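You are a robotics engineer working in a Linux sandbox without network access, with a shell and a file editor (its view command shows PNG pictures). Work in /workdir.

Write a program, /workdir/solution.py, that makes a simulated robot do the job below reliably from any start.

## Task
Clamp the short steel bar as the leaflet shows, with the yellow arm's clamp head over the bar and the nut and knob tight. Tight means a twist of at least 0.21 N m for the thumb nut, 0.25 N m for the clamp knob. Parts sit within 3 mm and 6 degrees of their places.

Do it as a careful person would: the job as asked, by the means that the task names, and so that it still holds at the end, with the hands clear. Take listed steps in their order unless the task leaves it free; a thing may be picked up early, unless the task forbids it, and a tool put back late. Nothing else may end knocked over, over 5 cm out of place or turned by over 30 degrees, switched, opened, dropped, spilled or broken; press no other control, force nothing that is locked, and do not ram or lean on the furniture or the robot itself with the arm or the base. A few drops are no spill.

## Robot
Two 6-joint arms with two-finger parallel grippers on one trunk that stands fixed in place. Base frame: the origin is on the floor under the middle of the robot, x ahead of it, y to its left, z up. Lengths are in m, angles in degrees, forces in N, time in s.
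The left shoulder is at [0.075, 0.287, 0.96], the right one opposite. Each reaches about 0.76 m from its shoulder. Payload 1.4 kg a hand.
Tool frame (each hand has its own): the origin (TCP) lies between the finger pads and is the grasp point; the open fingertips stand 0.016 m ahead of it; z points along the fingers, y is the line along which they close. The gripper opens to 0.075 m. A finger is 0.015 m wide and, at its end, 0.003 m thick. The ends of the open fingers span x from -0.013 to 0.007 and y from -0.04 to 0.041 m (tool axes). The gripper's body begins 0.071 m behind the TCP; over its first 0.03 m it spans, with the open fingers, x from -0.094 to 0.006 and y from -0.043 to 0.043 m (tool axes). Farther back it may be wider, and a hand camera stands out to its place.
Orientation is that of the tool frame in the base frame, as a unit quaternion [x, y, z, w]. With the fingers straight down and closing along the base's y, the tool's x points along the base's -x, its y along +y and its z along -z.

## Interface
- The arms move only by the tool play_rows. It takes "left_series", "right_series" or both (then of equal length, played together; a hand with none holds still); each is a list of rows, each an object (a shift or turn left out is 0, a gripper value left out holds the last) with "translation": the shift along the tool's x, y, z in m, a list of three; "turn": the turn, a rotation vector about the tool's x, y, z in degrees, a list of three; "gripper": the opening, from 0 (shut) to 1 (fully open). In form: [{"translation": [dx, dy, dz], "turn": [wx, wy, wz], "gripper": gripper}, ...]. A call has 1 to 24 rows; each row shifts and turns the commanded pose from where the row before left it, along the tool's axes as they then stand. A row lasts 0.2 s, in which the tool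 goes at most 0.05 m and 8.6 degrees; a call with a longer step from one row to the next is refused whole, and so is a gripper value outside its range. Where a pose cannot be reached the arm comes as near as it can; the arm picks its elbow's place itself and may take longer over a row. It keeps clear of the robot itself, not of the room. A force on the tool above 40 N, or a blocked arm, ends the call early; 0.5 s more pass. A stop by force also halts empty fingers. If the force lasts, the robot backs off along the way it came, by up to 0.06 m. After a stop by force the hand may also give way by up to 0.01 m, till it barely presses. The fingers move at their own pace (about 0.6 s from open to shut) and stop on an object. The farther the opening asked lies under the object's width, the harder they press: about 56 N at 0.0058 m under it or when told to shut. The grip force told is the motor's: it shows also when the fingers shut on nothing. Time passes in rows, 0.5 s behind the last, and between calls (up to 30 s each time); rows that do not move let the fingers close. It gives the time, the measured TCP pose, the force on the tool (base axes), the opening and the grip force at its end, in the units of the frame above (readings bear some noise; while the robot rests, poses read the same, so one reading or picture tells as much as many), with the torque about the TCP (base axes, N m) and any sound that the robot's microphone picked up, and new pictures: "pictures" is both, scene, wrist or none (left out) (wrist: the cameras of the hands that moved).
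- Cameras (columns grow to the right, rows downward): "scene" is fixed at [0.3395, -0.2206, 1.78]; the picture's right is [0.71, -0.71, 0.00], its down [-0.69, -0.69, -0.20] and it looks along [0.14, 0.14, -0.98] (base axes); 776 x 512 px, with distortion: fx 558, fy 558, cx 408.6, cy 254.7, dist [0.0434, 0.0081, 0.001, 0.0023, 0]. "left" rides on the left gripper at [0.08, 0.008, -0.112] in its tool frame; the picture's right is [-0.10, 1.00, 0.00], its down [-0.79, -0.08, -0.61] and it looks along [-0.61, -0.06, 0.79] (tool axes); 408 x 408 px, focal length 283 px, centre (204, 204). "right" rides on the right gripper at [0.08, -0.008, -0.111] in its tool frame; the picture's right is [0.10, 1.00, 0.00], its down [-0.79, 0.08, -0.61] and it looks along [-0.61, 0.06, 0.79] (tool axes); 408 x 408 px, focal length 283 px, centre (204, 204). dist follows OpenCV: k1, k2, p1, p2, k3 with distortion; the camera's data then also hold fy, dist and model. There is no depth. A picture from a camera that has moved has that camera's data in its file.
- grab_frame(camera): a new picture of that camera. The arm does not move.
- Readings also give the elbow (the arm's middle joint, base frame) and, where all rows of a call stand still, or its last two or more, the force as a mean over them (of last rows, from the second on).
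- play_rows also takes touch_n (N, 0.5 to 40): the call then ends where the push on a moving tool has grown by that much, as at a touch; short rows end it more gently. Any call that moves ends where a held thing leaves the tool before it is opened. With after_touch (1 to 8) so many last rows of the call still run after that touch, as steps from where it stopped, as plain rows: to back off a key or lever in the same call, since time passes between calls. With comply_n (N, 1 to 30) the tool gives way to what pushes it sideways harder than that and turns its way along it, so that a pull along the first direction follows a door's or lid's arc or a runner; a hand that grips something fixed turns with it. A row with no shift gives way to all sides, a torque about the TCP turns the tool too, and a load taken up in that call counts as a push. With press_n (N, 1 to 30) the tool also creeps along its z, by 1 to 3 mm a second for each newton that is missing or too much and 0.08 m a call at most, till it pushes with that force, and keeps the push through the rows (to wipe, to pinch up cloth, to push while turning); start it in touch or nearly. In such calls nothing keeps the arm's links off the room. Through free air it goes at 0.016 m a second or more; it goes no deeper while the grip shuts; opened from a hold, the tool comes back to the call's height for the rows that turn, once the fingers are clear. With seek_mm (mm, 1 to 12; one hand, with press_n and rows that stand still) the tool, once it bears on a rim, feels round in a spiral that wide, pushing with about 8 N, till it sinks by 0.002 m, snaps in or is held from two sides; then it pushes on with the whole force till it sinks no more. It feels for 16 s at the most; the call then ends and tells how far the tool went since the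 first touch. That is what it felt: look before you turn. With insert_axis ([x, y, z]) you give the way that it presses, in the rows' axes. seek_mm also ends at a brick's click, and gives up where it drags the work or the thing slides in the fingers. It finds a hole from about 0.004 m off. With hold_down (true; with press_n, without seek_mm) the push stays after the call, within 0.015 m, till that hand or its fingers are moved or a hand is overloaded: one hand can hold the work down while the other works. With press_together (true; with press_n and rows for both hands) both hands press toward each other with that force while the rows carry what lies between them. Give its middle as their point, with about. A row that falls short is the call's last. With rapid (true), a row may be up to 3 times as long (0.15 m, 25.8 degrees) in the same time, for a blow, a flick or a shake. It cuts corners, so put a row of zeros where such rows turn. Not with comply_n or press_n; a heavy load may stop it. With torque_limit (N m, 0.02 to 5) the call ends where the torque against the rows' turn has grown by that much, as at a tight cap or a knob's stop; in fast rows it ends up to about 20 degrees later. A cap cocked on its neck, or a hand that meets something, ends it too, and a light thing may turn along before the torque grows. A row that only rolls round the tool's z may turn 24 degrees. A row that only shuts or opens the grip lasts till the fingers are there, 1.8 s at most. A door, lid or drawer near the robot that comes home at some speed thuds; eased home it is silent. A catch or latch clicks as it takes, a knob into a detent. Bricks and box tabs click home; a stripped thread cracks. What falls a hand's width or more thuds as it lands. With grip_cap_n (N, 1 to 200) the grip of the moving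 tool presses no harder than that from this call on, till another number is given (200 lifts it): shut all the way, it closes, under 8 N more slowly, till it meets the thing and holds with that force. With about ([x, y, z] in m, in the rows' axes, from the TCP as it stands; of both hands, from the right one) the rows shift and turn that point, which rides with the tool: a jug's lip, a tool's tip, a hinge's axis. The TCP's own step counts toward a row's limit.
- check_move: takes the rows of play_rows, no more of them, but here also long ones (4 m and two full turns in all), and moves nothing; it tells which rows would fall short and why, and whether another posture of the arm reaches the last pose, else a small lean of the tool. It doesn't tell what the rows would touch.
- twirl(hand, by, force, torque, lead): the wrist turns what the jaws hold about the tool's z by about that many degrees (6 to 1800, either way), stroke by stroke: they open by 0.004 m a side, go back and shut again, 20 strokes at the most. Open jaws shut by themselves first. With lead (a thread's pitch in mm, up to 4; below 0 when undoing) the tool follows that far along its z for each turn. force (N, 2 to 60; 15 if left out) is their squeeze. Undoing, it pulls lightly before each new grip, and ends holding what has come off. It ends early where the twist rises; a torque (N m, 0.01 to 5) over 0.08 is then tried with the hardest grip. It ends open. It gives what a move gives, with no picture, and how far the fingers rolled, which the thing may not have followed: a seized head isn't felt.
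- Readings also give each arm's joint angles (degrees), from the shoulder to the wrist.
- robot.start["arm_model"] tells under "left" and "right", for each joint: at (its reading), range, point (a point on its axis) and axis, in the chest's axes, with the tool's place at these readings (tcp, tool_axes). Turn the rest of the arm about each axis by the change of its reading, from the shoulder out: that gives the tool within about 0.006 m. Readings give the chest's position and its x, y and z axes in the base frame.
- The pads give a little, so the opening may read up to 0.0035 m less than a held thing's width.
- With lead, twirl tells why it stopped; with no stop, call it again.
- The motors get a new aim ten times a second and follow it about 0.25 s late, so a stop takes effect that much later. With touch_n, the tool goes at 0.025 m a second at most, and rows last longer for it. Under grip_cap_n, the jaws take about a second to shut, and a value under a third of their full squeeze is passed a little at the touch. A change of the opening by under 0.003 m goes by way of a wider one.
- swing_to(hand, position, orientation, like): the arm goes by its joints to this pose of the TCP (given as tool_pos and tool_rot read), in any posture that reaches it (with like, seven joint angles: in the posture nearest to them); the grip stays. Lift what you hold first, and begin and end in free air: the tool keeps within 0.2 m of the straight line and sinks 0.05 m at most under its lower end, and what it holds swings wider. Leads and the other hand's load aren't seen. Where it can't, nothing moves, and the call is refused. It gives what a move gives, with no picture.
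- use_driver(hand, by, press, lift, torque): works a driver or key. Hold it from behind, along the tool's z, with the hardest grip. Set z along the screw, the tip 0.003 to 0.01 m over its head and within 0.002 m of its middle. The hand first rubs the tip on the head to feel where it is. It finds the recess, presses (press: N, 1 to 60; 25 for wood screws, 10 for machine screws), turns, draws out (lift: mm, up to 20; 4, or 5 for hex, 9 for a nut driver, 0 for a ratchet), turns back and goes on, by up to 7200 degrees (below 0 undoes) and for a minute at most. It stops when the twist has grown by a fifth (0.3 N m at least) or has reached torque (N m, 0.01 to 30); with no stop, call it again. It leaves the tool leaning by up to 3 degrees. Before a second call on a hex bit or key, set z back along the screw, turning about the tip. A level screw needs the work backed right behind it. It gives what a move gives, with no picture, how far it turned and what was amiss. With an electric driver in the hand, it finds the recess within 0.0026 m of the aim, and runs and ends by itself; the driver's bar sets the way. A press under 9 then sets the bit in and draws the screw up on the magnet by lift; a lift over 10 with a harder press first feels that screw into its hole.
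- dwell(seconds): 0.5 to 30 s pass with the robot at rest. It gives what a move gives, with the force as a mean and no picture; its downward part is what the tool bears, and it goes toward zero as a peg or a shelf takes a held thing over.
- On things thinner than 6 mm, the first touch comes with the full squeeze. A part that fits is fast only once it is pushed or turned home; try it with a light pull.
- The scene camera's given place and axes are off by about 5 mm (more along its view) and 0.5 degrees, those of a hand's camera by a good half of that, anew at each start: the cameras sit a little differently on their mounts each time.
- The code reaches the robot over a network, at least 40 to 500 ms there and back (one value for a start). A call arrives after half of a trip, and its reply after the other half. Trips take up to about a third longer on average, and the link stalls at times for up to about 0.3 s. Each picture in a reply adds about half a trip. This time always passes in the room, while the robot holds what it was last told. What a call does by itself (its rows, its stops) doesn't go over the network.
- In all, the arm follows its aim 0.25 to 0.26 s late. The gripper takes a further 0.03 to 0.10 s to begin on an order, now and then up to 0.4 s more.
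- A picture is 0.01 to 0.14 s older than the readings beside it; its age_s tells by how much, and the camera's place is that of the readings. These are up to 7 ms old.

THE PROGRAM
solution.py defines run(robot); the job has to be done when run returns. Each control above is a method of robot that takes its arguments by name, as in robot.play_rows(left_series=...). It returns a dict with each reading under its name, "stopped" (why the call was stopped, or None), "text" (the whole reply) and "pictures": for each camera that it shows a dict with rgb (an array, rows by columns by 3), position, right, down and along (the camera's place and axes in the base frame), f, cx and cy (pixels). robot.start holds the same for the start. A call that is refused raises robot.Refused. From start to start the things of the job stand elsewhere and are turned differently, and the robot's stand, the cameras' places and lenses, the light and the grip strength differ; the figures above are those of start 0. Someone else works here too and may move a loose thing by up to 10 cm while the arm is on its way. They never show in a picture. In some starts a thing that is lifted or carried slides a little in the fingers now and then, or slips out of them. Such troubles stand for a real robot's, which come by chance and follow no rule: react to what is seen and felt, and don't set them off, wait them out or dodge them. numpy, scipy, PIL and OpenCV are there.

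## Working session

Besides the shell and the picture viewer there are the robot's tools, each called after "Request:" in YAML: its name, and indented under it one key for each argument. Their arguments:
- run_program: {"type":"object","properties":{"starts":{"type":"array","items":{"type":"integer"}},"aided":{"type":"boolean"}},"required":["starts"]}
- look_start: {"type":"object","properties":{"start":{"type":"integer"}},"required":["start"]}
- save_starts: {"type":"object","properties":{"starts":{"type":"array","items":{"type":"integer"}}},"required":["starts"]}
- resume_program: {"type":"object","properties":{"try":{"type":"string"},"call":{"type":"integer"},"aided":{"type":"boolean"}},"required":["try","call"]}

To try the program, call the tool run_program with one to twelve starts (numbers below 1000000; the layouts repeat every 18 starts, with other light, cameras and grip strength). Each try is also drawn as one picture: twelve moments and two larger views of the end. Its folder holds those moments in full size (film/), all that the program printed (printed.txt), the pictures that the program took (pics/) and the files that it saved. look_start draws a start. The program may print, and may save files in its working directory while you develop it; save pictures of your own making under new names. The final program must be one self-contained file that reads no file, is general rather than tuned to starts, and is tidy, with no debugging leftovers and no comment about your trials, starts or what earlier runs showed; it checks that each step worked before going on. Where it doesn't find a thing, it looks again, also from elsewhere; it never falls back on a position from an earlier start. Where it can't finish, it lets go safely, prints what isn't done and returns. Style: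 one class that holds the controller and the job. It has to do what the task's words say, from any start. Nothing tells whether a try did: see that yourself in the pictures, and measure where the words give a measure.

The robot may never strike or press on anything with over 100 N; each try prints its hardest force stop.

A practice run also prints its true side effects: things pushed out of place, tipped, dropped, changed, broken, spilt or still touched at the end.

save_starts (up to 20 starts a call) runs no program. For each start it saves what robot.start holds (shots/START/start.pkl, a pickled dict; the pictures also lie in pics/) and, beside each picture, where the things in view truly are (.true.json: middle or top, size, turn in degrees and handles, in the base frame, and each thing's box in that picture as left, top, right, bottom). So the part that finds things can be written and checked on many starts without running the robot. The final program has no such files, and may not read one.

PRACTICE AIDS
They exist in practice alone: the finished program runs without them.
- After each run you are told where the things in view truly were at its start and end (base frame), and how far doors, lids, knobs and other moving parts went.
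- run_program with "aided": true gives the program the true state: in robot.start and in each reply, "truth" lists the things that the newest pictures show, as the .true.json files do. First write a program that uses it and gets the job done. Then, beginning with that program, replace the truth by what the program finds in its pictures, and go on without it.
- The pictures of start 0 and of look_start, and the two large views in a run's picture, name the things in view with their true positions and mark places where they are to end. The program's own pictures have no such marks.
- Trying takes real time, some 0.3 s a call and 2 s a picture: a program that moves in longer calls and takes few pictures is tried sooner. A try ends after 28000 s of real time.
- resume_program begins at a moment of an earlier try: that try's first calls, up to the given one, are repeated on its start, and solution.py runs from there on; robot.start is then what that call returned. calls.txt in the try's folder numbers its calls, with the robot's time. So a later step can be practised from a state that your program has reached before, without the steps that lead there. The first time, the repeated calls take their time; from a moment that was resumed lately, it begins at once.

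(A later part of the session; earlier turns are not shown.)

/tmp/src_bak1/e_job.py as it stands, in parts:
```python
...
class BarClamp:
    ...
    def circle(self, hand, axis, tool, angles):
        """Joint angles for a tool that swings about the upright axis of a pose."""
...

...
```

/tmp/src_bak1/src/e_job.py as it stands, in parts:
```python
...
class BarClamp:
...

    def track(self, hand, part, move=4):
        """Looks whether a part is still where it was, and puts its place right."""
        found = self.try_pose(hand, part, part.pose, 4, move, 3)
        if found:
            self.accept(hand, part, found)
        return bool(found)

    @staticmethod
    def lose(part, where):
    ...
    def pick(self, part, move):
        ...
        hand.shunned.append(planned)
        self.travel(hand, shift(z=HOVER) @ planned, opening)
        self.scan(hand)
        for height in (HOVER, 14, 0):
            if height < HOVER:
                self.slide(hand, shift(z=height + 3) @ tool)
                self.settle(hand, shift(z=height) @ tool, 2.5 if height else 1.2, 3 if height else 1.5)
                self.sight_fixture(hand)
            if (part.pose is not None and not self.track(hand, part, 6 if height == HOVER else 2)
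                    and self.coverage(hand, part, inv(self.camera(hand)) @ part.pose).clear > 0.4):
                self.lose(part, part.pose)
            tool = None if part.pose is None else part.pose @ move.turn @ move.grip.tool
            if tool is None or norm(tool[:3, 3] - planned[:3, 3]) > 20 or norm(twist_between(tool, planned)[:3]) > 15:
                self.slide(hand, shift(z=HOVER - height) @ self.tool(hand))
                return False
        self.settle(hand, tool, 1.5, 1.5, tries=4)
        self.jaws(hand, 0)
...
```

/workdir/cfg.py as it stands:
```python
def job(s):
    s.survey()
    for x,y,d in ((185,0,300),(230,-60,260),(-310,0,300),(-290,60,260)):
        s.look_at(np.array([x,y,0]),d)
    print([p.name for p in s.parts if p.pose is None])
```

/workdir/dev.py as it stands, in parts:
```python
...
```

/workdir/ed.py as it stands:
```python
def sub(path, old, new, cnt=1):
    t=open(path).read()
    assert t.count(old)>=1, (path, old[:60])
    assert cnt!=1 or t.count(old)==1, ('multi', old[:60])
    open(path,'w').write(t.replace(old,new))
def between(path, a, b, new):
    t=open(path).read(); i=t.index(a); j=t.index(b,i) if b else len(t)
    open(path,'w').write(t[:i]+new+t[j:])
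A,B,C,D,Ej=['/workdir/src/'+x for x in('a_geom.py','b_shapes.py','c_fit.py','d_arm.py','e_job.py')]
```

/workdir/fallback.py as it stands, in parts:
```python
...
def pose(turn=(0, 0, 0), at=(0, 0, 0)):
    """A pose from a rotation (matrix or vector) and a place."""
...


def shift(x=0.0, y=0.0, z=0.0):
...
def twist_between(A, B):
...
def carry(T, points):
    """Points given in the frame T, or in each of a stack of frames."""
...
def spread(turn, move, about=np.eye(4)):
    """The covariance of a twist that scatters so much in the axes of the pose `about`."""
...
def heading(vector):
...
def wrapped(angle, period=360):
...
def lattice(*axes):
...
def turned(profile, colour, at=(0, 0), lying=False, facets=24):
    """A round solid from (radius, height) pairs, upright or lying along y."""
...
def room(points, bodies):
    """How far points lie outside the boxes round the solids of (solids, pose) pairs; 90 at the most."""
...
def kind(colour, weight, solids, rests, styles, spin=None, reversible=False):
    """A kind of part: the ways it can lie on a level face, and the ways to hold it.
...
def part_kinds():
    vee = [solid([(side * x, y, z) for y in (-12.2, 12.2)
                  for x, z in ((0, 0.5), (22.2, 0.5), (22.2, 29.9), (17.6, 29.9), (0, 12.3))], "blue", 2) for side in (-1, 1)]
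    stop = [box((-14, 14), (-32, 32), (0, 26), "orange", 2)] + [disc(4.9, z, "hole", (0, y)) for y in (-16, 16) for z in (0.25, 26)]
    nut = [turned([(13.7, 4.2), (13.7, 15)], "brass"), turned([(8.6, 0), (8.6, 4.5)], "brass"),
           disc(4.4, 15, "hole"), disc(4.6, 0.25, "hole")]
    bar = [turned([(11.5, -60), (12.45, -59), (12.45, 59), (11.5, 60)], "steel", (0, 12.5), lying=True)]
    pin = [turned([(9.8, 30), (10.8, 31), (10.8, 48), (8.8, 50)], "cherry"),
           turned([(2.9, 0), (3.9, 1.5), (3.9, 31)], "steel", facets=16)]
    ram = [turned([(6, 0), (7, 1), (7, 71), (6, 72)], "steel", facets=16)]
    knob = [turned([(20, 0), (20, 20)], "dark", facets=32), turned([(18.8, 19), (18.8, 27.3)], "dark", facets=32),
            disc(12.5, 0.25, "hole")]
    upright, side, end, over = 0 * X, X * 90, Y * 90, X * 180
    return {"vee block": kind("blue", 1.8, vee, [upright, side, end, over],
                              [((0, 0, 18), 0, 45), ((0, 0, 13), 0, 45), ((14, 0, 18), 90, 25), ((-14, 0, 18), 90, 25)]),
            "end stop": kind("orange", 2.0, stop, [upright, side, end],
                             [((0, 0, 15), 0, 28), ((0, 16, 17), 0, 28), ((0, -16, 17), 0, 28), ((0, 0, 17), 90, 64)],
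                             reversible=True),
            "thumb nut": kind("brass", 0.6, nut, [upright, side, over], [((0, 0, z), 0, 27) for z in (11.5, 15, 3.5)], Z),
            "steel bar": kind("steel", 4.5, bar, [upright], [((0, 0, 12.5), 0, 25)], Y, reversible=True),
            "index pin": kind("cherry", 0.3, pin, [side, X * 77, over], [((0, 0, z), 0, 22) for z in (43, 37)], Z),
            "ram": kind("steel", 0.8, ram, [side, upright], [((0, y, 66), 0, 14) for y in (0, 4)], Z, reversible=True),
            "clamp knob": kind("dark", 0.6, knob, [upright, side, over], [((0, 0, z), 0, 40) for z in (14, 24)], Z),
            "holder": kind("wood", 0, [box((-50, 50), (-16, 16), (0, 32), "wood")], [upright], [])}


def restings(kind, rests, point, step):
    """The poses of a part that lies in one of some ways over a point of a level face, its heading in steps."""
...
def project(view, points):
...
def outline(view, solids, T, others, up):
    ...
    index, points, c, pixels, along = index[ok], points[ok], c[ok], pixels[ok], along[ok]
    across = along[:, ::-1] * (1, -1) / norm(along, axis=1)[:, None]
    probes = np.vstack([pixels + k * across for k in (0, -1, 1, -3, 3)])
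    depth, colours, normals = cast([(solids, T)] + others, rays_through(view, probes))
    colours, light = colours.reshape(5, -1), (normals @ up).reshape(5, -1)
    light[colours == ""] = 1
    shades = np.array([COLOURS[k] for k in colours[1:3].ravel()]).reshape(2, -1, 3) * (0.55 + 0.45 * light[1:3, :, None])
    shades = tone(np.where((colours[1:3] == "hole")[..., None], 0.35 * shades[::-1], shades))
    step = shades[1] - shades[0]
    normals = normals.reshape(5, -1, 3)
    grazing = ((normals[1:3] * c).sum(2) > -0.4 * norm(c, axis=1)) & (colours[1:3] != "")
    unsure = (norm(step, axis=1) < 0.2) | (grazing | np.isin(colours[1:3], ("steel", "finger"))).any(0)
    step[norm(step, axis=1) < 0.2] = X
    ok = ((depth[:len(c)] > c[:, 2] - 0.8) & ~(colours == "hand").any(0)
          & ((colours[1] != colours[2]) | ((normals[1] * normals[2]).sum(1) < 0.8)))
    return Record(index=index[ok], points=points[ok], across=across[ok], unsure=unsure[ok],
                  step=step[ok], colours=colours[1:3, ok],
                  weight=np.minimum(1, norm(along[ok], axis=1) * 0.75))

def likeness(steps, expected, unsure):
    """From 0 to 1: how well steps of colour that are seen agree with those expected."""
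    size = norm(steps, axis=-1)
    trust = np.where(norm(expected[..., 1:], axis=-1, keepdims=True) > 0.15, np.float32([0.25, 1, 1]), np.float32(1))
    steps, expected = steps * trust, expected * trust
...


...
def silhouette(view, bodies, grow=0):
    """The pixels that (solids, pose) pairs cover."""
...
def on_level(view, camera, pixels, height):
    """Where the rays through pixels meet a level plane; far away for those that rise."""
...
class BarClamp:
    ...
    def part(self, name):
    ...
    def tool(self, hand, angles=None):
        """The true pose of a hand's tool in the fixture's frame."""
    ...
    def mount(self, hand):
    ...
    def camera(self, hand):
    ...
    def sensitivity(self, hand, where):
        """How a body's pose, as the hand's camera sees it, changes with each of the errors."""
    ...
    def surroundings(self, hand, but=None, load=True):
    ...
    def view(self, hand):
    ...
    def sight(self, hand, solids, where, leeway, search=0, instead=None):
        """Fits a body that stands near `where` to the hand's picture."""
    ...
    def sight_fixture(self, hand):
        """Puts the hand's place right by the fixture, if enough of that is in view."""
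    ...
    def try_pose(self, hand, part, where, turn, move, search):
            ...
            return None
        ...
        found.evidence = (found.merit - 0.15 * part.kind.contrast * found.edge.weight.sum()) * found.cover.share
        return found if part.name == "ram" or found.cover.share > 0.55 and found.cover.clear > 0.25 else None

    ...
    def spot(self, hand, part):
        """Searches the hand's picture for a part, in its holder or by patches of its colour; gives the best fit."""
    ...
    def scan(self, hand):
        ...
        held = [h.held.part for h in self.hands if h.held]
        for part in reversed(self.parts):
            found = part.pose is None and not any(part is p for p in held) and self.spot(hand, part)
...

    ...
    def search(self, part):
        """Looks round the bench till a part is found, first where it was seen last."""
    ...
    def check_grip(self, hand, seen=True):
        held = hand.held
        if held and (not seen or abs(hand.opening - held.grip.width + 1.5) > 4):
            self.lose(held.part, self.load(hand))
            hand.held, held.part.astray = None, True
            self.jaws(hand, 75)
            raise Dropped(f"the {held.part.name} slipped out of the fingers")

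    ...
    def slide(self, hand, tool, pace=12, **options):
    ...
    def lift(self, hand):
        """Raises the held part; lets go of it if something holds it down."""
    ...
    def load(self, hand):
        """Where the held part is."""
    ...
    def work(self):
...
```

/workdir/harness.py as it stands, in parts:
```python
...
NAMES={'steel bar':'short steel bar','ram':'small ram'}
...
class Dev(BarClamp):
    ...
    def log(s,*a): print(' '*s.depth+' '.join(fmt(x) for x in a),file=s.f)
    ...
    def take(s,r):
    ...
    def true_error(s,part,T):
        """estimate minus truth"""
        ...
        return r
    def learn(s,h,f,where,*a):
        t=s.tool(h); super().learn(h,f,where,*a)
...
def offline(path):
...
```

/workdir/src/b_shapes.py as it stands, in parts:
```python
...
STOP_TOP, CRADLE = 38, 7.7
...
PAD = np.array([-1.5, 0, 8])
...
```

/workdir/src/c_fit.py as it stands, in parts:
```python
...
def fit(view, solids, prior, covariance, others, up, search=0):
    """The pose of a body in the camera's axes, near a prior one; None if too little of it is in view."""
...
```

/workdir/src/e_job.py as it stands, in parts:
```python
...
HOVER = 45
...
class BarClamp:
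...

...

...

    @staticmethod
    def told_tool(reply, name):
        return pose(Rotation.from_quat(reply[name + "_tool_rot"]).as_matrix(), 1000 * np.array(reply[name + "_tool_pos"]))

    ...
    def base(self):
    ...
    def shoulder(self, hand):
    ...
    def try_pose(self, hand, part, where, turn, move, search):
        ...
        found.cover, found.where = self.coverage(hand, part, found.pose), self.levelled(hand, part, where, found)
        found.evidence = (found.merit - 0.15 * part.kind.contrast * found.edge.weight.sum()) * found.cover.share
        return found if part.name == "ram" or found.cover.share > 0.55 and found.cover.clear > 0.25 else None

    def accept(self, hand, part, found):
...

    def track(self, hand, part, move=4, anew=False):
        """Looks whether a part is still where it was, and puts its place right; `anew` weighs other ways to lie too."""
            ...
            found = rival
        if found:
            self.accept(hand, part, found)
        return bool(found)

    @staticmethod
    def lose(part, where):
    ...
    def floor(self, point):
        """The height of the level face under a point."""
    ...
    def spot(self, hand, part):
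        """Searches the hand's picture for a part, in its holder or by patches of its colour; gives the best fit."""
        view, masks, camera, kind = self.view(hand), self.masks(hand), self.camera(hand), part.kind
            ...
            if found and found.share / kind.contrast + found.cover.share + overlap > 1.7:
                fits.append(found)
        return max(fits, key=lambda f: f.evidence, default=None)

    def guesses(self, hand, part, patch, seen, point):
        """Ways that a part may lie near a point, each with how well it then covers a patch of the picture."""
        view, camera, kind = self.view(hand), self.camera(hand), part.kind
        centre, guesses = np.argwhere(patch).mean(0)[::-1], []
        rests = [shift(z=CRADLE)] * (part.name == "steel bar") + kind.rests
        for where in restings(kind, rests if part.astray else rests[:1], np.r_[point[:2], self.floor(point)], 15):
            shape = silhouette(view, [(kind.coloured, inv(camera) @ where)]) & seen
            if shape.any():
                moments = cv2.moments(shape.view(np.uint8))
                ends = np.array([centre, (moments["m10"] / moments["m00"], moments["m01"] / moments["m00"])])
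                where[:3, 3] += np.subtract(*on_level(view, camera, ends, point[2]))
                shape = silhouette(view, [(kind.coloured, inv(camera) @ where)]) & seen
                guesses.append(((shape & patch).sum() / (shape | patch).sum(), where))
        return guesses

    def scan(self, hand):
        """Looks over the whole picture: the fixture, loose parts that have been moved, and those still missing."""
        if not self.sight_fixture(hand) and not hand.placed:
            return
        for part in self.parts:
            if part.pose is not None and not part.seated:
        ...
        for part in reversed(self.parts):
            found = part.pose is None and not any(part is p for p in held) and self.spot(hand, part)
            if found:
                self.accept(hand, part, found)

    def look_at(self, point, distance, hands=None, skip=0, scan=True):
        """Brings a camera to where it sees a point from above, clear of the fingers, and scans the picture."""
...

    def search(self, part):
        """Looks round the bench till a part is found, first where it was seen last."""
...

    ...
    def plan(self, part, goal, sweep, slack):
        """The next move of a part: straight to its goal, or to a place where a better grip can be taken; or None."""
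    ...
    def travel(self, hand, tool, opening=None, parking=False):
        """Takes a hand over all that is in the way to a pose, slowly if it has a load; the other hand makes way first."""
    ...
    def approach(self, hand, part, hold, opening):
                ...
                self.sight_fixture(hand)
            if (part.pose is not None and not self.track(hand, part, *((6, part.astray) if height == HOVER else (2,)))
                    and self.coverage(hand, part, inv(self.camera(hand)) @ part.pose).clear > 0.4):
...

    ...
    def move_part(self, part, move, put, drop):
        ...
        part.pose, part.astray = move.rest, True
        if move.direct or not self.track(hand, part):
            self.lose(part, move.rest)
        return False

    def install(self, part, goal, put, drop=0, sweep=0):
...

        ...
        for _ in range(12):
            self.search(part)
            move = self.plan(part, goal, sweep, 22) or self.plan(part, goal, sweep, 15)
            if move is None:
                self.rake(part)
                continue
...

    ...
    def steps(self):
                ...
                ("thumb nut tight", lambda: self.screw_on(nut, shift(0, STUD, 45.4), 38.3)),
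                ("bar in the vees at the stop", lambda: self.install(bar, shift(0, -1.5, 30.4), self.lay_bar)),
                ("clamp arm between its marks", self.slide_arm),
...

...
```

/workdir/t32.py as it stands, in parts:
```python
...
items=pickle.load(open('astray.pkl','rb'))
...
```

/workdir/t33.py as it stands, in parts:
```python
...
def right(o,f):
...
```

```bash
cd /workdir; for d in runs/041_*; do echo $d $(grep "= " $d/out.txt | grep -v CHECK | sed -E 's/.*= ([a-z ]+) <.*sh([0-9.]+) cov([0-9.]+).*err (.*)/\1 \2 \3/; s/.*= holder <([-0-9. ]+y[-0-9]+).*sh([0-9.]+) cov([0-9.]+).*/HOLDER \1 \2 \3/' | awk '{print}' | sed 's/vee block/V/;s/end stop/S/;s/thumb nut/N/;s/steel bar/B/;s/index pin/P/;s/clamp knob/K/' | tr '\n' '|'); done; D=runs/041_start115 ./o . 50 | cut -c1-150
```

```text
runs/041_start115 B 0.44 0.98|S 0.60 0.95|V 0.59 1.00|V 0.60 0.98|HOLDER 186.5 0.3 0.0 y0 0.77 0.87|K 0.69 0.90|ram 0.20 0.04|N 0.48 0.81|
runs/041_start200 K 0.56 0.91|B 0.46 0.98|S 0.61 0.90|V 0.70 0.98|HOLDER 186.7 0.6 0.0 y0 0.74 0.85|ram 0.43 0.47|P 0.67 0.99|N 0.51 0.76|V 0.94 0.97|
runs/041_start201 B 0.40 0.97|S 0.51 0.94|V 0.73 0.98|V 0.56 0.97|HOLDER 186.5 0.8 0.0 y0 0.72 0.88|K 0.59 0.86|ram 0.34 0.55|P 0.67 0.98|N 0.50 0.83|
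runs/041_start202 B 0.50 0.98|N 0.54 0.76|S 0.62 0.90|V 0.68 0.99|HOLDER 186.5 0.4 0.0 y0 0.74 0.87|K 0.58 0.97|ram 0.43 0.53|P 0.67 1.00|
runs/041_start203 B 0.50 0.98|V 0.72 1.00|HOLDER 186.4 0.4 0.0 y0 0.75 0.85|K 0.69 0.91|ram 0.43 0.49|P 0.69 0.99|N 0.56 0.79|S 0.46 0.90|
runs/041_start204 B 0.39 0.98|N 0.46 0.77|S 0.50 0.93|V 0.66 0.96|V 0.48 0.99|HOLDER 186.8 0.4 0.0 y0 0.74 0.85|ram 0.36 0.47|P 0.67 0.98|K 0.48 0.84|
runs/041_start205 K 0.67 0.97|B 0.49 0.99|S 0.62 0.91|V 0.58 1.00|V 0.58 0.98|HOLDER 187.0 0.6 0.0 y0 0.72 0.85|ram 0.40 0.52|P 0.70 0.99|N 0.51 0.75|
runs/041_start206 K 0.48 0.94|B 0.42 0.98|N 0.50 0.80|S 0.48 0.93|V 0.74 0.99|V 0.58 1.00|HOLDER 186.8 0.7 0.0 y-180 0.77 0.87|ram 0.43 0.53|P 0.69 0.99|
runs/041_start207 B 0.39 0.94|S 0.53 0.92|V 0.68 0.91|V 0.54 0.95|HOLDER 186.8 -0.5 0.0 y-0 0.72 0.85|ram 0.32 0.37|P 0.63 1.00|N 0.52 0.76|K 0.54 0.88|
runs/041_start208 HOLDER 182.7 -3.5 0.0 y177 0.65 0.70|P 0.70 0.97|B 0.31 0.83|S 0.55 0.95|V 0.69 0.99|V 0.64 0.98|ram 0.26 0.37|N 0.51 0.81|K 0.61 0.97|
runs/041_start209 B 0.47 0.99|N 0.49 0.74|V 0.69 0.98|V 0.53 0.98|HOLDER 186.3 0.6 0.0 y0 0.70 0.84|ram 0.37 0.47|P 0.66 0.99|K 0.57 0.96|S 0.53 0.89|
runs/041_start210 B 0.33 0.97|S 0.30 0.95|V 0.71 0.98|V 0.45 1.00|N 0.55 0.68|HOLDER 186.2 0.3 0.0 y0 0.74 0.83|ram 0.38 0.52|P 0.68 0.99|K 0.54 0.91|
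runs/041_start115
>survey @0
 >find_fixture @0
  fix fit(0.61 267) tool moved [14.9  4.7 -0.1]
 <find_fixture None 3.3s
   fix fit(0.61 266) tool moved [ 0.   0.1 -0. ]
   = steel bar <-244.4 10.1 7.7 y-0 t0> up0 sh0.44 cov0.98 ev28 true [-243.8   10.7   20. ] y0 t4 err [-0.6 -0.7  0.2]
   = end stop <-311.4 71.5 0.0 y161 t0> up0 sh0.60 cov0.95 ev43 true [-310.3   71.5   13. ] y-19 t0 err [-1.  -0.   0.1]
   = vee block <-333.4 -27.8 -0.5 y140 t0> up0 sh0.59 cov1.00 ev46 true [-332.2  -26.8   15. ] y141 t0 err [-1.1 -1.  -0.3]
   = vee block <-283.7 -116.1 -0.5 y50 t0> up0 sh0.60 cov0.98 ev31 true [-283.4 -115.1   15. ] y50 t0 err [-0.2 -1.  -0.3]
   fix fit(0.60 35) tool moved [21.7 19.1 -0.1]
 >look_at [40  0 30] 340 [right] 0 @0
    travel @1 left <-454.7 155.6 282.2 y-114 t3> True
  travel @2 right <1.2 -88.6 220.6 y-109 t20> True
    fix fit(0.63 369) tool moved [ -0.2 -10.5  -5.6]
    = holder <186.5 0.3 0.0 y0 t0> up0 sh0.77 cov0.87 ev46 
    = clamp knob <166.6 -121.6 0.0 y-0 t0> up0 sh0.69 cov0.90 ev26 true [ 164.9 -120.8   14. ] y-10 t0 err [ 1.8 -0.8 -0.3]
    = ram <158.0 0.1 0.0 y0 t0> up0 sh0.20 cov0.04 ev0 true [215.8   0.8  36. ] y0 t0 err [-57.7  -0.7   0. ]
    = thumb nut <220.1 69.6 0.0 y0 t0> up0 sh0.48 cov0.81 ev7 true [218.6  70.1   8. ] y127 t0 err [ 1.5 -0.5 -0.5]
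 <look_at None 3.7s
 >look_at [-140    0   30] 340 [left] 0 @2
    travel @3 right <98.9 -414.6 288.0 y-160 t7> True
  travel @4 left <-200.1 -15.9 234.7 y-172 t10> True
    fix fit(0.59 382) tool moved [-0.8  1.  -1.2]
<survey None 11.0s
>look_at [185   0   0] 300 @4
   travel @5 left <-460.1 148.4 282.3 y-114 t3> True
 travel @6 right <126.9 -79.7 144.2 y-121 t30> True
   fix fit(0.69 127) tool moved [ 0.9 -0.8 -1. ]
>look_at [230 -60   0] 260 @6
 travel @7 right <180.8 -108.5 117.4 y-129 t30> True
   fix fit(0.49 41) tool moved [-0.3 -0.3  0.1]
>look_at [-310    0    0] 300 @7
 travel @8 right <-291.5 -69.8 159.1 y-69 t20> True
   fix fit(0.62 83) tool moved [ 0.4 -0.2 -0.9]
>look_at [-290   60    0] 260 @8
   travel @9 right <100.1 -415.4 288.0 y-160 t7> True
 travel @10 left <-287.5 53.5 136.3 y-154 t0> True
   fix fit(0.52 111) tool moved [ 5.   0.7 -0.1]
=== CHECKPOINT end call 10 clock 44.4 cpu 16
```

```bash
cd /workdir && cat > t.py <<'P'
from harness import *
s=offline('runs/038_start5/ck/v0144l.pkl'); s.log=lambda *a:None
h=s.hands[0]; p=s.part('end stop'); s.sight_fixture(h)
fits=[]; tp=s.try_pose
def try_pose(*a):
    r=tp(*a)
    if r: fits.append(r)
    return r
s.try_pose=try_pose; p.pose=None; s.spot(h,p)
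ims=[]
for f in sorted(fits,key=lambda f:-f.merit)[:2]:
    hole=(f.edge.colours=='hole').any(0)
    print(f.where[2,:3].round(1),'hole pts',hole.sum(),f.edge.weight[hole].sum().round(1),f.weight[hole].sum().round(1),'other',f.edge.weight[~hole].sum().round(1),f.weight[~hole].sum().round(1))
    pix=project(h.view,carry(f.pose,f.edge.points)); c=pix.mean(0).astype(int); k=6
    im=cv2.resize((255*(h.view.rgb[c[1]-45:c[1]+45,c[0]-55:c[0]+55,::-1]/255)**.75).astype(np.uint8),None,fx=k,fy=k,interpolation=cv2.INTER_CUBIC)
    for q,w in zip(pix,f.weight/f.edge.weight): cv2.circle(im,tuple(((q-c+(55,45)+.5)*k).astype(int)),2,(0,int(255*w),int(255*(1-w))) if w>.3 else (255,0,0),-1)
    ims.append(im)
cv2.imwrite('v/a.png',np.hstack(ims))
P
python3 t.py
```

```text
[ 0. -0.  1.] hole pts 52 39.4 3.1 other 109.8 67.8
[-1.  0.  0.] hole pts 52 34.0 3.7 other 109.9 64.8
```

View /workdir/v/a.png

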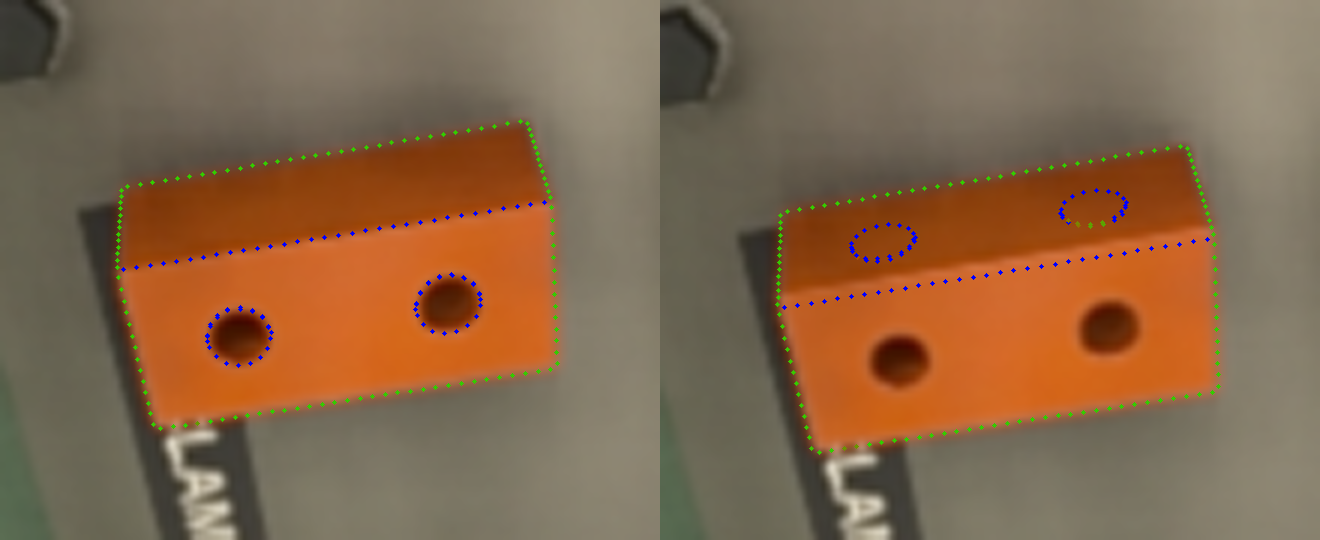

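```bash
cd /workdir && cat > t34.py <<'P'
# accuracy regression: held part against the fixture, in one picture
from harness import *
import glob, multiprocessing as mp, collections
def one(f):
    d=pickle.load(open(f,'rb')); hs=[h for h in d['_hands'] if h['view'] is not None and h['held']]
    if not hs or d.get('F') is None: return
    s=offline(f); s.log=lambda *a:None; h=[h for h in s.hands if h.view is not None][0]; p=h.held.part
    L=s.load(h)
    if abs(L[0,3])>15: return
    cam=s.camera(h); where=np.eye(4); H=s.sensitivity(h,where)
    fx=fit(h.view,s.frame,inv(cam),H@s.doubt@H.T+spread(.3,1.5,s.tool(h)),s.surroundings(h)[1:],cam[2,:3],0)
    pads=inv(s.mount(h)@h.held.taken)@pose(at=PAD)
    ld=fit(h.view,p.kind.solids,h.held.taken,spread((.5,.8,.5),.8,pads),s.surroundings(h,load=False),cam[2,:3],0)
    if not fx or not ld: return
    c=carry(inv(fx.pose)@ld.pose,p.kind.middle); ts=[t for t in s.truth if t['name']==NAMES.get(p.name,p.name)]
    if not ts: return
    e=min((c-carry(inv(s.F),np.array(t['centre'])*1e3) for t in ts),key=norm)
    return p.name,e,fx.share,ld.share
if __name__=='__main__':
    if not os.path.exists('held.pkl'):
        fs=[]
        for f in sorted(glob.glob('runs/039*/ck/v*.pkl')):
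            d=pickle.load(open(f,'rb'))
            if [h for h in d['_hands'] if h['view'] is not None and h['held']]: fs.append(f)
        pickle.dump(fs,open('held.pkl','wb'))
    with mp.Pool(2) as P: r=[x for x in P.map(one,pickle.load(open('held.pkl','rb'))) if x]
    g=collections.defaultdict(list)
    for x in r: g[x[0]].append(np.r_[x[1],x[2],x[3]])
    for k,v in g.items():
        v=np.array(v); print('%-10s'%k,len(v),'mean',v.mean(0).round(2),'sd',v[:,:3].std(0).round(2))
P
time python3 t34.py
python3 - <<'P'
from ed import *
sub(C,"""    step = shades[1] - shades[0]
""","""    step = shades[1] - shades[0]
    step[(colours[1] == colours[2]) | (colours[1:3] == "hole").any(0), 1:] = 0
""")
sub(C,"np.float32([0.25, 1, 1]), np.float32(1))","np.float32([0.25, 1, 1]), np.float32([1, 0.5, 0.5]))")
sub(Ej,"""        return found if part.name == "ram" or found.cover.share > 0.55 and found.cover.clear > 0.25 else None""",
"""        return found if found.cover.share > (0.1 if part.name == "ram" else 0.55) and found.cover.clear > 0.25 else None""")
sub(Ej,"for part in reversed(self.parts):","""for part in sorted(self.parts, key=lambda p: p.name != "holder"):""")
P
python3 t34.py; python3 t32.py; python3 t33.py; grep -h "= ram" runs/039*/out.txt | sed -E 's/.*sh([0-9.]+) cov([0-9.]+).*/\1 \2/' | tr '\n' '|'
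```

```text
vee block  25 mean [-0.17 -0.36  0.19  0.61  0.45] sd [0.46 0.63 0.79]
end stop   24 mean [ 0.02 -0.22  0.31  0.67  0.51] sd [0.49 0.44 0.42]
thumb nut  18 mean [ 0.09 -0.27  0.06  0.64  0.39] sd [0.6  0.74 0.73]
steel bar  18 mean [ 0.14 -1.54  1.23  0.58  0.53] sd [0.36 0.48 0.3 ]
index pin  24 mean [ 0.09 -0.31  0.45  0.56  0.37] sd [0.46 0.56 0.36]
ram        18 mean [-0.34  0.22  0.08  0.58  0.68] sd [0.51 0.57 0.5 ]
clamp knob 15 mean [-0.12 -0.32  0.22  0.56  0.47] sd [0.88 1.4  0.79]
vee block  25 mean [-0.25 -0.35  0.14  0.62  0.51] sd [0.54 0.64 0.77]
end stop   24 mean [-0.03 -0.22  0.25  0.68  0.65] sd [0.5  0.44 0.43]
thumb nut  18 mean [ 0.05 -0.27  0.07  0.65  0.73] sd [0.62 0.73 0.74]
steel bar  18 mean [ 0.13 -1.55  1.23  0.59  0.55] sd [0.35 0.48 0.31]
index pin  24 mean [ 0.07 -0.22  0.57  0.7   0.39] sd [0.46 0.54 0.37]
ram        18 mean [-0.27  0.58  0.17  0.67  0.69] sd [0.52 0.56 0.51]
clamp knob 15 mean [-0.12 -0.25  0.27  0.61  0.48] sd [0.9  1.48 0.76]
122
old 122 none 15 bad 9 [0.95 0.98 1.   1.15 1.16 1.17 1.17 1.19 1.21 1.21 1.22 1.28 1.37 1.38]
    ('033_start2/', 'v0029l', 'block', 0, 179, True)
    ('033_start3/', 'v0213l', 'b nut', 180, 90, False)
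    ('033_start3/', 'v0220l', 'b nut', 180, 90, False)
    ('033_start3/', 'v0223l', 'b nut', 180, 92, False)
    ('034_start1/', 'v0019l', 'block', 90, 90, False)
    ('034_start1/', 'v0022l', 'block', 90, 90, False)
    ('035_start13', 'v0053r', ' knob', 0, 90, False)
    ('039_start5/', 'v0045r', 'block', 180, 2, True)
    ('039_start5/', 'v0049r', 'block', 180, 1, True)
sq 122 none 15 bad 8 [0.77 1.   1.01 1.02 1.04 1.25 1.32 1.34 1.41 1.46 1.47 1.53 1.57 1.6 ]
cube 122 none 15 bad 10 [0.53 0.79 0.83 0.83 1.17 1.22 1.36 1.66 1.68 1.79 1.82 1.89 1.91 2.01]
    ('033_start2/', 'v0029l', 'block', 0, 179, True)
    ('033_start3/', 'v0213l', 'b nut', 180, 89, False)
    ('033_start3/', 'v0220l', 'b nut', 180, 90, False)
    ('033_start3/', 'v0223l', 'b nut', 180, 90, False)
    ('034_start1/', 'v0019l', 'block', 90, 90, False)
    ('034_start1/', 'v0022l', 'block', 90, 90, False)
    ('034_start2/', 'v0029l', 'block', 0, 178, True)
    ('035_start13', 'v0053r', ' knob', 0, 90, False)
    ('038_start5/', 'v0037l', 'block', 0, 179, True)
    ('039_start5/', 'v0031l', 'block', 0, 179, True)
share 122 none 15 bad 13 [0.7  0.81 0.83 0.83 0.91 0.94 0.94 1.01 1.02 1.03 1.07 1.15 1.18 1.18]
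sqov 122 none 15 bad 7 [0.75 1.03 1.08 1.13 1.17 1.25 1.35 1.39 1.47 1.49 1.54 1.66 1.66 1.67]
cubeov 122 none 15 bad 10 [0.5  0.87 0.92 0.96 1.16 1.3  1.38 1.7  1.72 1.86 1.87 1.92 2.03 2.05]
0.38 0.50|0.37 0.44|0.37 0.52|0.40 0.57|0.35 0.56|0.41 0.56|0.38 0.57|0.44 0.59|0.44 0.47|0.37 0.47|0.38 0.49|0.36 0.52|0.38 0.49|0.33 0.39|0.34 0.52|0.39 0.57|0.38 0.43|0.40 0.48|0.42 0.46|0.44 0.52|0.42 0.55|0.43 0.58|0.39 0.52|0.43 0.51|
real	1m23.758s
user	2m35.983s
sys	0m2.958s
```

```bash
cd /workdir && grep -h "sits " runs/039*/out.txt | sed -E 's/ *sits //; s/@[0-9]+//; s/ err.*//' | awk '{printf "%s |%s", $0, (NR%2?" ":"\n")}' | sed 's/  */ /g' | cut -c1-230 | head -30; python3 mont.py v/a.png 4 0.4 runs/033_start3/dbg/0213l.jpg runs/033_start3/dbg/0220l.jpg runs/034_start1/dbg/0019l.jpg runs/035_start13/dbg/0053r.jpg
```

```text
True fit(0.66 98) [-1.9 0.2 0.1 -0.6 0.3 -0.1] true [ 0.8 37.6 27. ] y0 t0 | True fit(0.63 79) [ 0.4 0. 0. -0.5 -0.2 0. ] true [ 0.1 -38.1 27. ] y-180 t0 |
True fit(0.69 111) [0.5 0.3 0.3 0.5 0.2 0.5] true [ -0.6 -93.9 25. ] y-180 t0 | True fit(0.45 30) [ 0.3 0.3 0.1 0.3 -0.4 -0.3] true [ 0.1 -110.2 53. ] y6 t0 |
True fit(0.64 80) [ 0.7 -1.2 0.1 -0.3 1.2 1.5] true [ 0.1 -1.3 43. ] y0 t4 | True fit(0.48 32) [ 1. -1. -0.1 0.1 -0.1 -0.5] true [ 0.1 114.7 111. ] y48 t0 |
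True fit(0.58 22) [-0.4 -0.1 0.2 0.1 -0.5 0.8] true [ 0.1 0.1 91. ] y39 t0 | True fit(0.62 86) [-2.1 -0.1 -0.5 -0. -0.1 -0.1] true [-0.6 39. 27. ] y-1 t0 |
True fit(0.62 64) [ 0.3 -0.5 -0.1 -0.9 0.1 0.1] true [ -0.6 -37.4 27. ] y-180 t0 | True fit(0.64 102) [ 0.3 0.4 -0.1 0.3 0.3 0.7] true [ -1.3 -93.2 25. ] y0 t0 |
True fit(0.46 31) [ 0.4 -0.2 0. 0.2 -0.2 -0.2] true [ -0.6 -109.5 53. ] y-102 t0 | True fit(0.55 65) [ 0.3 -0. 0. 0.2 -1.5 -1.3] true [-1.3 -1.3 43. ] y0 t4 |
True fit(0.39 24) [-0.4 0.4 -0. 0.3 -0.6 -0.3] true [ -0.6 115.4 111. ] y10 t0 | True fit(0.62 20) [-0.6 0.9 -0.2 0. -0.4 0.9] true [-0.6 0.8 91. ] y31 t1 |
True fit(0.47 43) [ 0.2 0.9 -1.2 -0.5 0.1 -0.3] true [ -0.6 0.8 127. ] y-65 t0 | True fit(0.68 103) [-2. 0.1 0.3 -0.4 0.1 -0.2] true [ 0.1 38.3 27. ] y-180 t0 |
True fit(0.60 61) [-0.5 -0.5 -0.8 -1.1 -0.1 0.3] true [ -0.6 -37.4 27. ] y-180 t0 | True fit(0.75 119) [-0.5 0.3 0.3 0.3 -0.7 0.4] true [ -0.6 -92.5 25. ] y-180 t0 |
True fit(0.48 32) [ 0.5 -0.3 0.3 0.2 -0.2 -0.2] true [ 0.1 -108.8 53. ] y-81 t0 | True fit(0.56 70) [ 0.6 0.5 0.1 0.1 -0. 1.2] true [ 0.1 0.1 42. ] y0 t11 |
True fit(0.48 33) [ 2.1 -0.4 0. -0.1 -0.1 -0.3] true [ 0.1 116.1 111. ] y49 t0 | True fit(0.61 23) [ 0.9 -0.1 0.1 0.1 -0.8 -0.5] true [ 0.8 0.8 91. ] y30 t0 |
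True fit(0.48 53) [ 0.6 0.9 0.4 -0.3 -0.4 -0.4] true [ 0.8 0.8 127. ] y84 t0 | True fit(0.66 99) [-1.7 -0.2 0.5 -0.1 -0.6 -0.2] true [ 0.1 38.3 27. ] y-180 t0 |
True fit(0.63 89) [-1.8 -0.2 -0.2 -0. -0. -0. ] true [ 0.1 -38.1 27. ] y0 t0 | True fit(0.63 102) [ 1.2 0.2 -0.1 0.4 0.5 1.1] true [ -0.6 -93.9 25. ] y0 t0 |
True fit(0.44 30) [ 0.6 0.7 -0.3 -0.1 -0.2 -0.4] true [ 0.1 -110.2 53. ] y8 t0 | True fit(0.60 74) [ 0.8 0. 0.2 0.1 -1.1 -2. ] true [ 0.1 -1.3 43. ] y0 t5 |
True fit(0.52 32) [ 0.4 -0.5 0. 0.5 -0.6 -0.8] true [ 0.1 114.7 111. ] y49 t0 | True fit(0.51 19) [-0.6 0.5 -0. 0.4 -0.9 0.8] true [ 0.1 0.1 91. ] y39 t0 |
True fit(0.49 56) [ 0.2 0.7 0.6 -1.4 -0.7 -1.8] true [ 0.1 0.1 127. ] y64 t0 | True fit(0.66 99) [-1.9 0.2 0.3 -0.3 -0.2 -0.1] true [ 0.1 38.3 27. ] y0 t0 |
True fit(0.61 62) [-0.3 -0.3 0.4 -1.1 -0.1 0.4] true [ -0.6 -37.4 27. ] y-180 t0 | True fit(0.70 102) [ 0. 0.3 -0. -0.5 -0.2 0.1] true [ 0.8 -93.9 25. ] y0 t180 |
True fit(0.45 30) [ 0.8 0.2 0.2 0.1 -0.4 -0.2] true [ 0.1 -108.8 53. ] y-37 t0 | True fit(0.60 76) [ 0.8 0.2 0.1 -0.1 0.3 1.6] true [ 0.1 0.1 43. ] y0 t4 |
True fit(0.57 39) [ 2. -0.2 0. 0. 0.3 -0.7] true [ 0.8 115.4 111. ] y50 t0 | True fit(0.68 24) [ 0.6 -0.5 0.1 0.9 -0.1 0.4] true [ 0.8 0.8 91. ] y30 t1 |
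True fit(0.48 54) [ 0. 0.6 -0.9 -0.4 -0.3 -0.5] true [ 0.8 0.8 127. ] y-55 t0 | True fit(0.57 72) [ 0.5 -0.6 0. -0.6 0.2 0.2] true [ 0.1 38.3 27. ] y-180 t0 |
True fit(0.67 99) [-1.4 0.2 -0.1 -0.3 0.6 0.3] true [ 0.1 -38.1 27. ] y0 t0 | True fit(0.65 104) [0.5 0.3 0.4 0.3 0.3 0.5] true [ 0.1 -93.2 25. ] y-180 t0 |
True fit(0.41 28) [0.1 0.5 0.3 0.3 0. 0. ] true [ 0.1 -108.8 53. ] y68 t0 | True fit(0.62 78) [ 0.7 -0.6 0.2 0. 0.9 1.4] true [ 0.1 -1.3 43. ] y0 t5 |
True fit(0.51 34) [ 2.2 0.6 -0.2 -0.2 0.3 -0.7] true [ 0.8 115.4 111. ] y50 t0 | True fit(0.67 24) [ 0.1 -1. -0. 0.2 -0. 0.2] true [ 1.5 0.1 91. ] y30 t0 |
True fit(0.53 31) [ 0.3 -1.3 -1.7 0.1 -0.1 -0.6] true [ 2.2 0.8 127. ] y163 t0 | 
```

View /workdir/v/a.png

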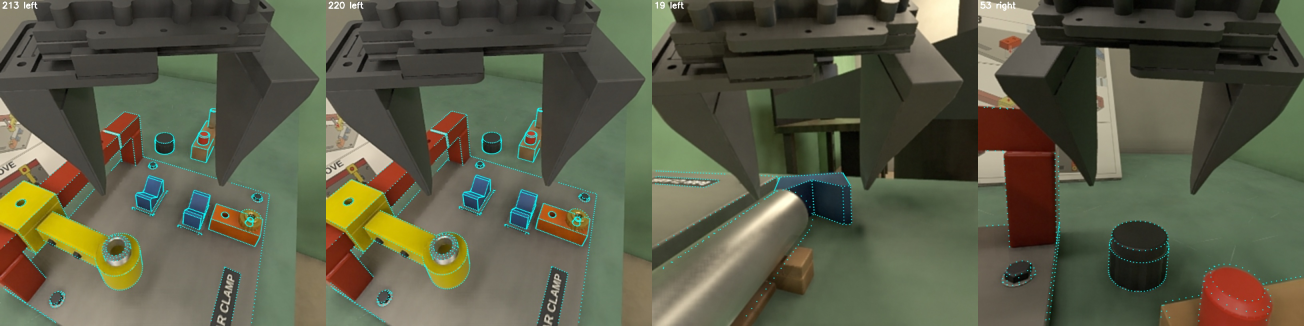

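```bash
cd /workdir && cat > t.py <<'P'
from harness import *
import glob,re
V=[]
for d in sorted(glob.glob('runs/039*')):
    L=open(d+'/out.txt').read(); a=int(re.search(r'CHECKPOINT bar_in\S+ call (\d+)',L)[1])
    fs=sorted(f for f in glob.glob(d+'/ck/v*') if a-1<=int(f[-9:-5])<=a+6)[:2]
    for f in fs:
        s=offline(f); s.log=lambda *a:None; V.append(s)
for r,l in((12.45,60),(12.6,60),(12.75,60),(12.9,60),(12.75,60.5)):
    so=[turned([(r-1,-l),(r,1-l),(r,l-1),(r-1,l)],'steel',(0,12.5),lying=True)]; E=[]
    for s in V:
        h=[h for h in s.hands if h.view is not None][0]; p=s.part('steel bar'); m=pose(at=p.kind.middle)
        t=[t for t in s.truth if t['name']=='short steel bar']
        if not t or p.pose is None: continue
        f=s.sight(h,so,p.pose,spread(3,2,m),3,(p.kind.solids,p.pose))
        if f: E.append(np.r_[carry(s.camera(h)@f.pose,p.kind.middle)-carry(inv(s.F),np.array(t[0]['centre'])*1e3),f.share])
    E=np.array(E); print(r,l,len(E),E.mean(0).round(2),E.std(0).round(2))
print(t)
P
python3 t.py
```

```text
12.45 60 11 [ 0.04 -0.89  0.91  0.59] [0.58 0.75 0.79 0.06]
12.6 60 11 [-0.   -0.63  0.44  0.59] [0.62 0.51 0.47 0.06]
12.75 60 11 [-0.01 -0.37  0.04  0.59] [0.61 0.44 0.32 0.06]
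12.9 60 11 [-0.04 -0.11 -0.41  0.58] [0.64 0.54 0.56 0.07]
12.75 60.5 11 [ 0.04 -0.3  -0.12  0.58] [0.62 0.46 0.37 0.05]
[{'name': 'short steel bar', 'centre': [0.49, -0.033, 0.783], 'size': [0.025, 0.12, 0.025], 'yaw': -45.0, 'tilt': 5, 'foot_top_z': [0.769, 0.796]}]
```

```bash
cd /workdir && python3 - <<'P'
from ed import *
sub(B,"""[(11.5, -60), (12.45, -59), (12.45, 59), (11.5, 60)]""","""[(11.7, -60), (12.7, -59), (12.7, 59), (11.7, 60)]""")
sub(Ej,"shift(0, -1.5, 30.4)","shift(0, -2, 30.4)")
sub(Ej,"found.evidence = (found.merit - 0.15 * part.kind.contrast * found.edge.weight.sum()) * found.cover.share",
       "found.evidence = max(found.merit, 1) * found.share * found.cover.share")
between(Ej,"    def track(self, hand, part","    @staticmethod\n    def lose",'''    def track(self, hand, part, move=4):
        """Looks whether a part is still where it was, and puts its place right."""
        found = self.try_pose(hand, part, part.pose, 4, move, 3)
        if found:
            self.accept(hand, part, found)
        return bool(found)

''')
sub(Ej,"*((6, part.astray) if height == HOVER else (2,)))","6 if height == HOVER else 2)")
sub(Ej,'''"""Searches the hand's picture for a part, in its holder or by patches of its colour; gives the best fit."""''',
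       '''"""Searches the hand's picture for a part, in its holder or by patches of its colour; gives the fits, best first."""''')
sub(Ej,"""                if found:
                    return found
        if part.name in ("index pin", "ram") and not part.astray:
            return None
""","""                if found:
                    return [found]
        if part.name in ("index pin", "ram") and not part.astray:
            return []
""")
sub(Ej,"""                fits.append(found)
        return max(fits, key=lambda f: f.evidence, default=None)
""","""                found.evidence *= overlap
                fits.append(found)
        return sorted(fits, key=lambda f: -f.evidence)
""")
between(Ej,"    def guesses(self","    def scan(self",'''    def guesses(self, hand, part, patch, seen, point):
        """The likeliest ways for a part to lie near a point, each with how well it then covers a patch of the picture."""
        view, camera, kind = self.view(hand), self.camera(hand), part.kind
        centre, guesses = np.argwhere(patch).mean(0)[::-1], []
        rests = [shift(z=CRADLE)] * (part.name == "steel bar") + kind.rests
        for rest in rests if part.astray else rests[:1]:
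            poses, overlaps = list(restings(kind, [rest], np.r_[point[:2], self.floor(point)], 15)), []
            for where in poses:
                shape = silhouette(view, [(kind.coloured, inv(camera) @ where)]) & seen
                if shape.any():
                    moments = cv2.moments(shape.view(np.uint8))
                    ends = np.array([centre, (moments["m10"] / moments["m00"], moments["m01"] / moments["m00"])])
                    where[:3, 3] += np.subtract(*on_level(view, camera, ends, point[2]))
                    shape = silhouette(view, [(kind.coloured, inv(camera) @ where)]) & seen
                overlaps.append((shape & patch).sum() / (shape | patch).sum())
            peaks = overlaps >= np.maximum(np.roll(overlaps, 1), np.roll(overlaps, -1))
            guesses += [(overlaps[i], poses[i]) for i in np.flatnonzero(peaks)]
        return guesses

''')
sub(Ej,"""            found = part.pose is None and not any(part is p for p in held) and self.spot(hand, part)
            if found:
                self.accept(hand, part, found)
""","""            fits = part.pose is None and not any(part is p for p in held) and self.spot(hand, part)
            if fits:
                self.accept(hand, part, fits[0])
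""")
between(Ej,"    def look_at(self","    def search(self",'''    def look_at(self, point, distance, hands=None, skip=0, scan=True, bearing=None):
        """Brings a camera to where it sees a point, clear of the fingers, and scans the picture; gives that hand.

        It looks from above, or slantwise along a bearing."""
        ray, options = pose(Y * -18)[:3, 2], []
        for hand in hands or self.hands:
            slants = lattice(heading(point - self.shoulder(hand)[:3, 3]) + np.arange(-60, 61, 20), range(-20, 60, 10))
            tools = np.array([pose(Z * yaw, point) @ pose(Y * (180 - lean)) @ pose(at=-distance * ray - hand.mount[:3, 3])
                              for yaw, lean in slants])
            costs = self.costs(hand, tools, 75, point, margin=25) + 0.5 * hand.parked
            if bearing is not None:
                costs += (wrapped(slants - (bearing, 30)) ** 2).sum(1) / 15 ** 2
            options += [(cost, hand, tool) for cost, tool in zip(costs, tools) if cost < np.inf]
        if options:
            _, hand, tool = sorted(options, key=lambda o: o[0])[min(skip, len(options) - 1)]
            self.travel(hand, tool, opening=75)
            self.scan(hand) if scan else self.sight_fixture(hand)
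            return hand

    def identify(self, part):
        """Looks at a part that has fallen from three sides, and settles which way up it lies."""
        middle, views = carry(part.pose, part.kind.middle), []
        for turn in (-60, 0, 60):
            hand = self.look_at(middle, 200, scan=False, bearing=heading(middle - self.base()[:3, 3]) + turn)
            views.append([f for f in self.spot(hand, part) if norm(carry(f.where, part.kind.middle) - middle) < 40] if hand else [])

        def votes(found):
            alike = [[f for f in fits if np.einsum("ij,nij->n", f.where[:3, :3], (found.where @ part.kind.turns)[:, :3, :3]).max() > 2.6]
                     for fits in views]
            return sum(same[0].evidence ** 3 / fits[0].evidence ** 2 for same, fits in zip(alike, views) if same), found.evidence

        if any(views):
            part.pose, part.last = max(sum(views, []), key=votes).where, None

''')
sub(Ej,"""            self.search(part)
            move = self.plan(""","""            self.search(part)
            if part.astray and part.last is not None:
                self.identify(part)
            move = self.plan(""")
sub(Ej,"""        if move.direct or not self.track(hand, part):
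            self.lose(part, move.rest)""","""        if move.direct or norm(twist_between(move.rest, move.target)[:3]) > 7 or not self.track(hand, part):
            self.lose(part, move.rest)""")
P
grep -n "part.last\|\.last" src/e_job.py
```

```text
262:        part.pose, part.last = None, where[:3, 3] * (1, 1, 0)
373:            part.pose, part.last = max(sum(views, []), key=votes).where, None
378:        if part.last is not None:
379:            places = [part.last] + sorted(places, key=lambda p: norm(p - part.last))
975:            if not move.direct or norm((part.last - move.target[:3, 3])[:2]) > 8:
993:            if part.astray and part.last is not None:
```

```bash
cd /workdir && python3 - <<'P'
from ed import *
sub(Ej,"""        held = hand.held
        if not self.lift(hand):
            return
        if held.part.name in ("index pin", "ram") and held.home[2, 2] > 0.9 and not held.part.astray:
""","""        held, holder = hand.held, self.part("holder")
        if not self.lift(hand):
            return
        if holder.pose is not None and room(held.home[None, :3, 3] + 5 * Z, [(holder.kind.solids, holder.pose)])[0] < 0:
""")
sub('harness.py',"""    def learn(s,h,f,where,*a):""","""    def lift(s,h):
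        r=super().lift(h); todo=getattr(s,'tumbles',{})
        if r and todo.get(h.held.part.name):
            todo[h.held.part.name]-=1; T=s.tool(h); best=None
            for a in s.rng.permutation([-80,-65,-50,50,65,80]):
                U=shift(z=10)@T@pose(Y*a)
                if s.costs(h,U[None],30,T[:3,3])[0]<np.inf: best=U; break
            if best is not None: s.slide(h,best)
            s.take(s.robot.play_rows(**{h.name+'_series':[{'gripper':1.},{},{}]},pictures='none'))
            s.log('FORCED TUMBLE',h.held.part,s.load(h)); s.check_grip(h,False)
        return r
    def identify(s,p):
        super().identify(p); s.log('IDENT',p,p.pose,'up%.0f'%np.degrees(np.arccos(p.pose[2,2].clip(-1,1))),s.true_error(p,p.pose))
    def learn(s,h,f,where,*a):""")
P
cat > cfg.py <<'P'
START=int(os.getcwd().split('start')[-1])
def job(s):
    s.rng=np.random.default_rng(START); k=START-300
    if k>=3: s.turn_till=lambda *a:None
    if k<3: s.only=(0,2,3,4); s.tumbles={'vee block':2,'end stop':1}
    elif k<6: s.only=(0,4,5); s.tumbles={'thumb nut':2}
    elif k<8: s.only=(0,7,8); s.drops={'index pin':1}
    elif k<10: s.only=(0,2,3,6,7,9); s.drops={'steel bar':1,'ram':1}
    else: s.only=(0,1,7,10); s.tumbles={'clamp knob':2}
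    s.work()
P
```

```text
(no output)
```

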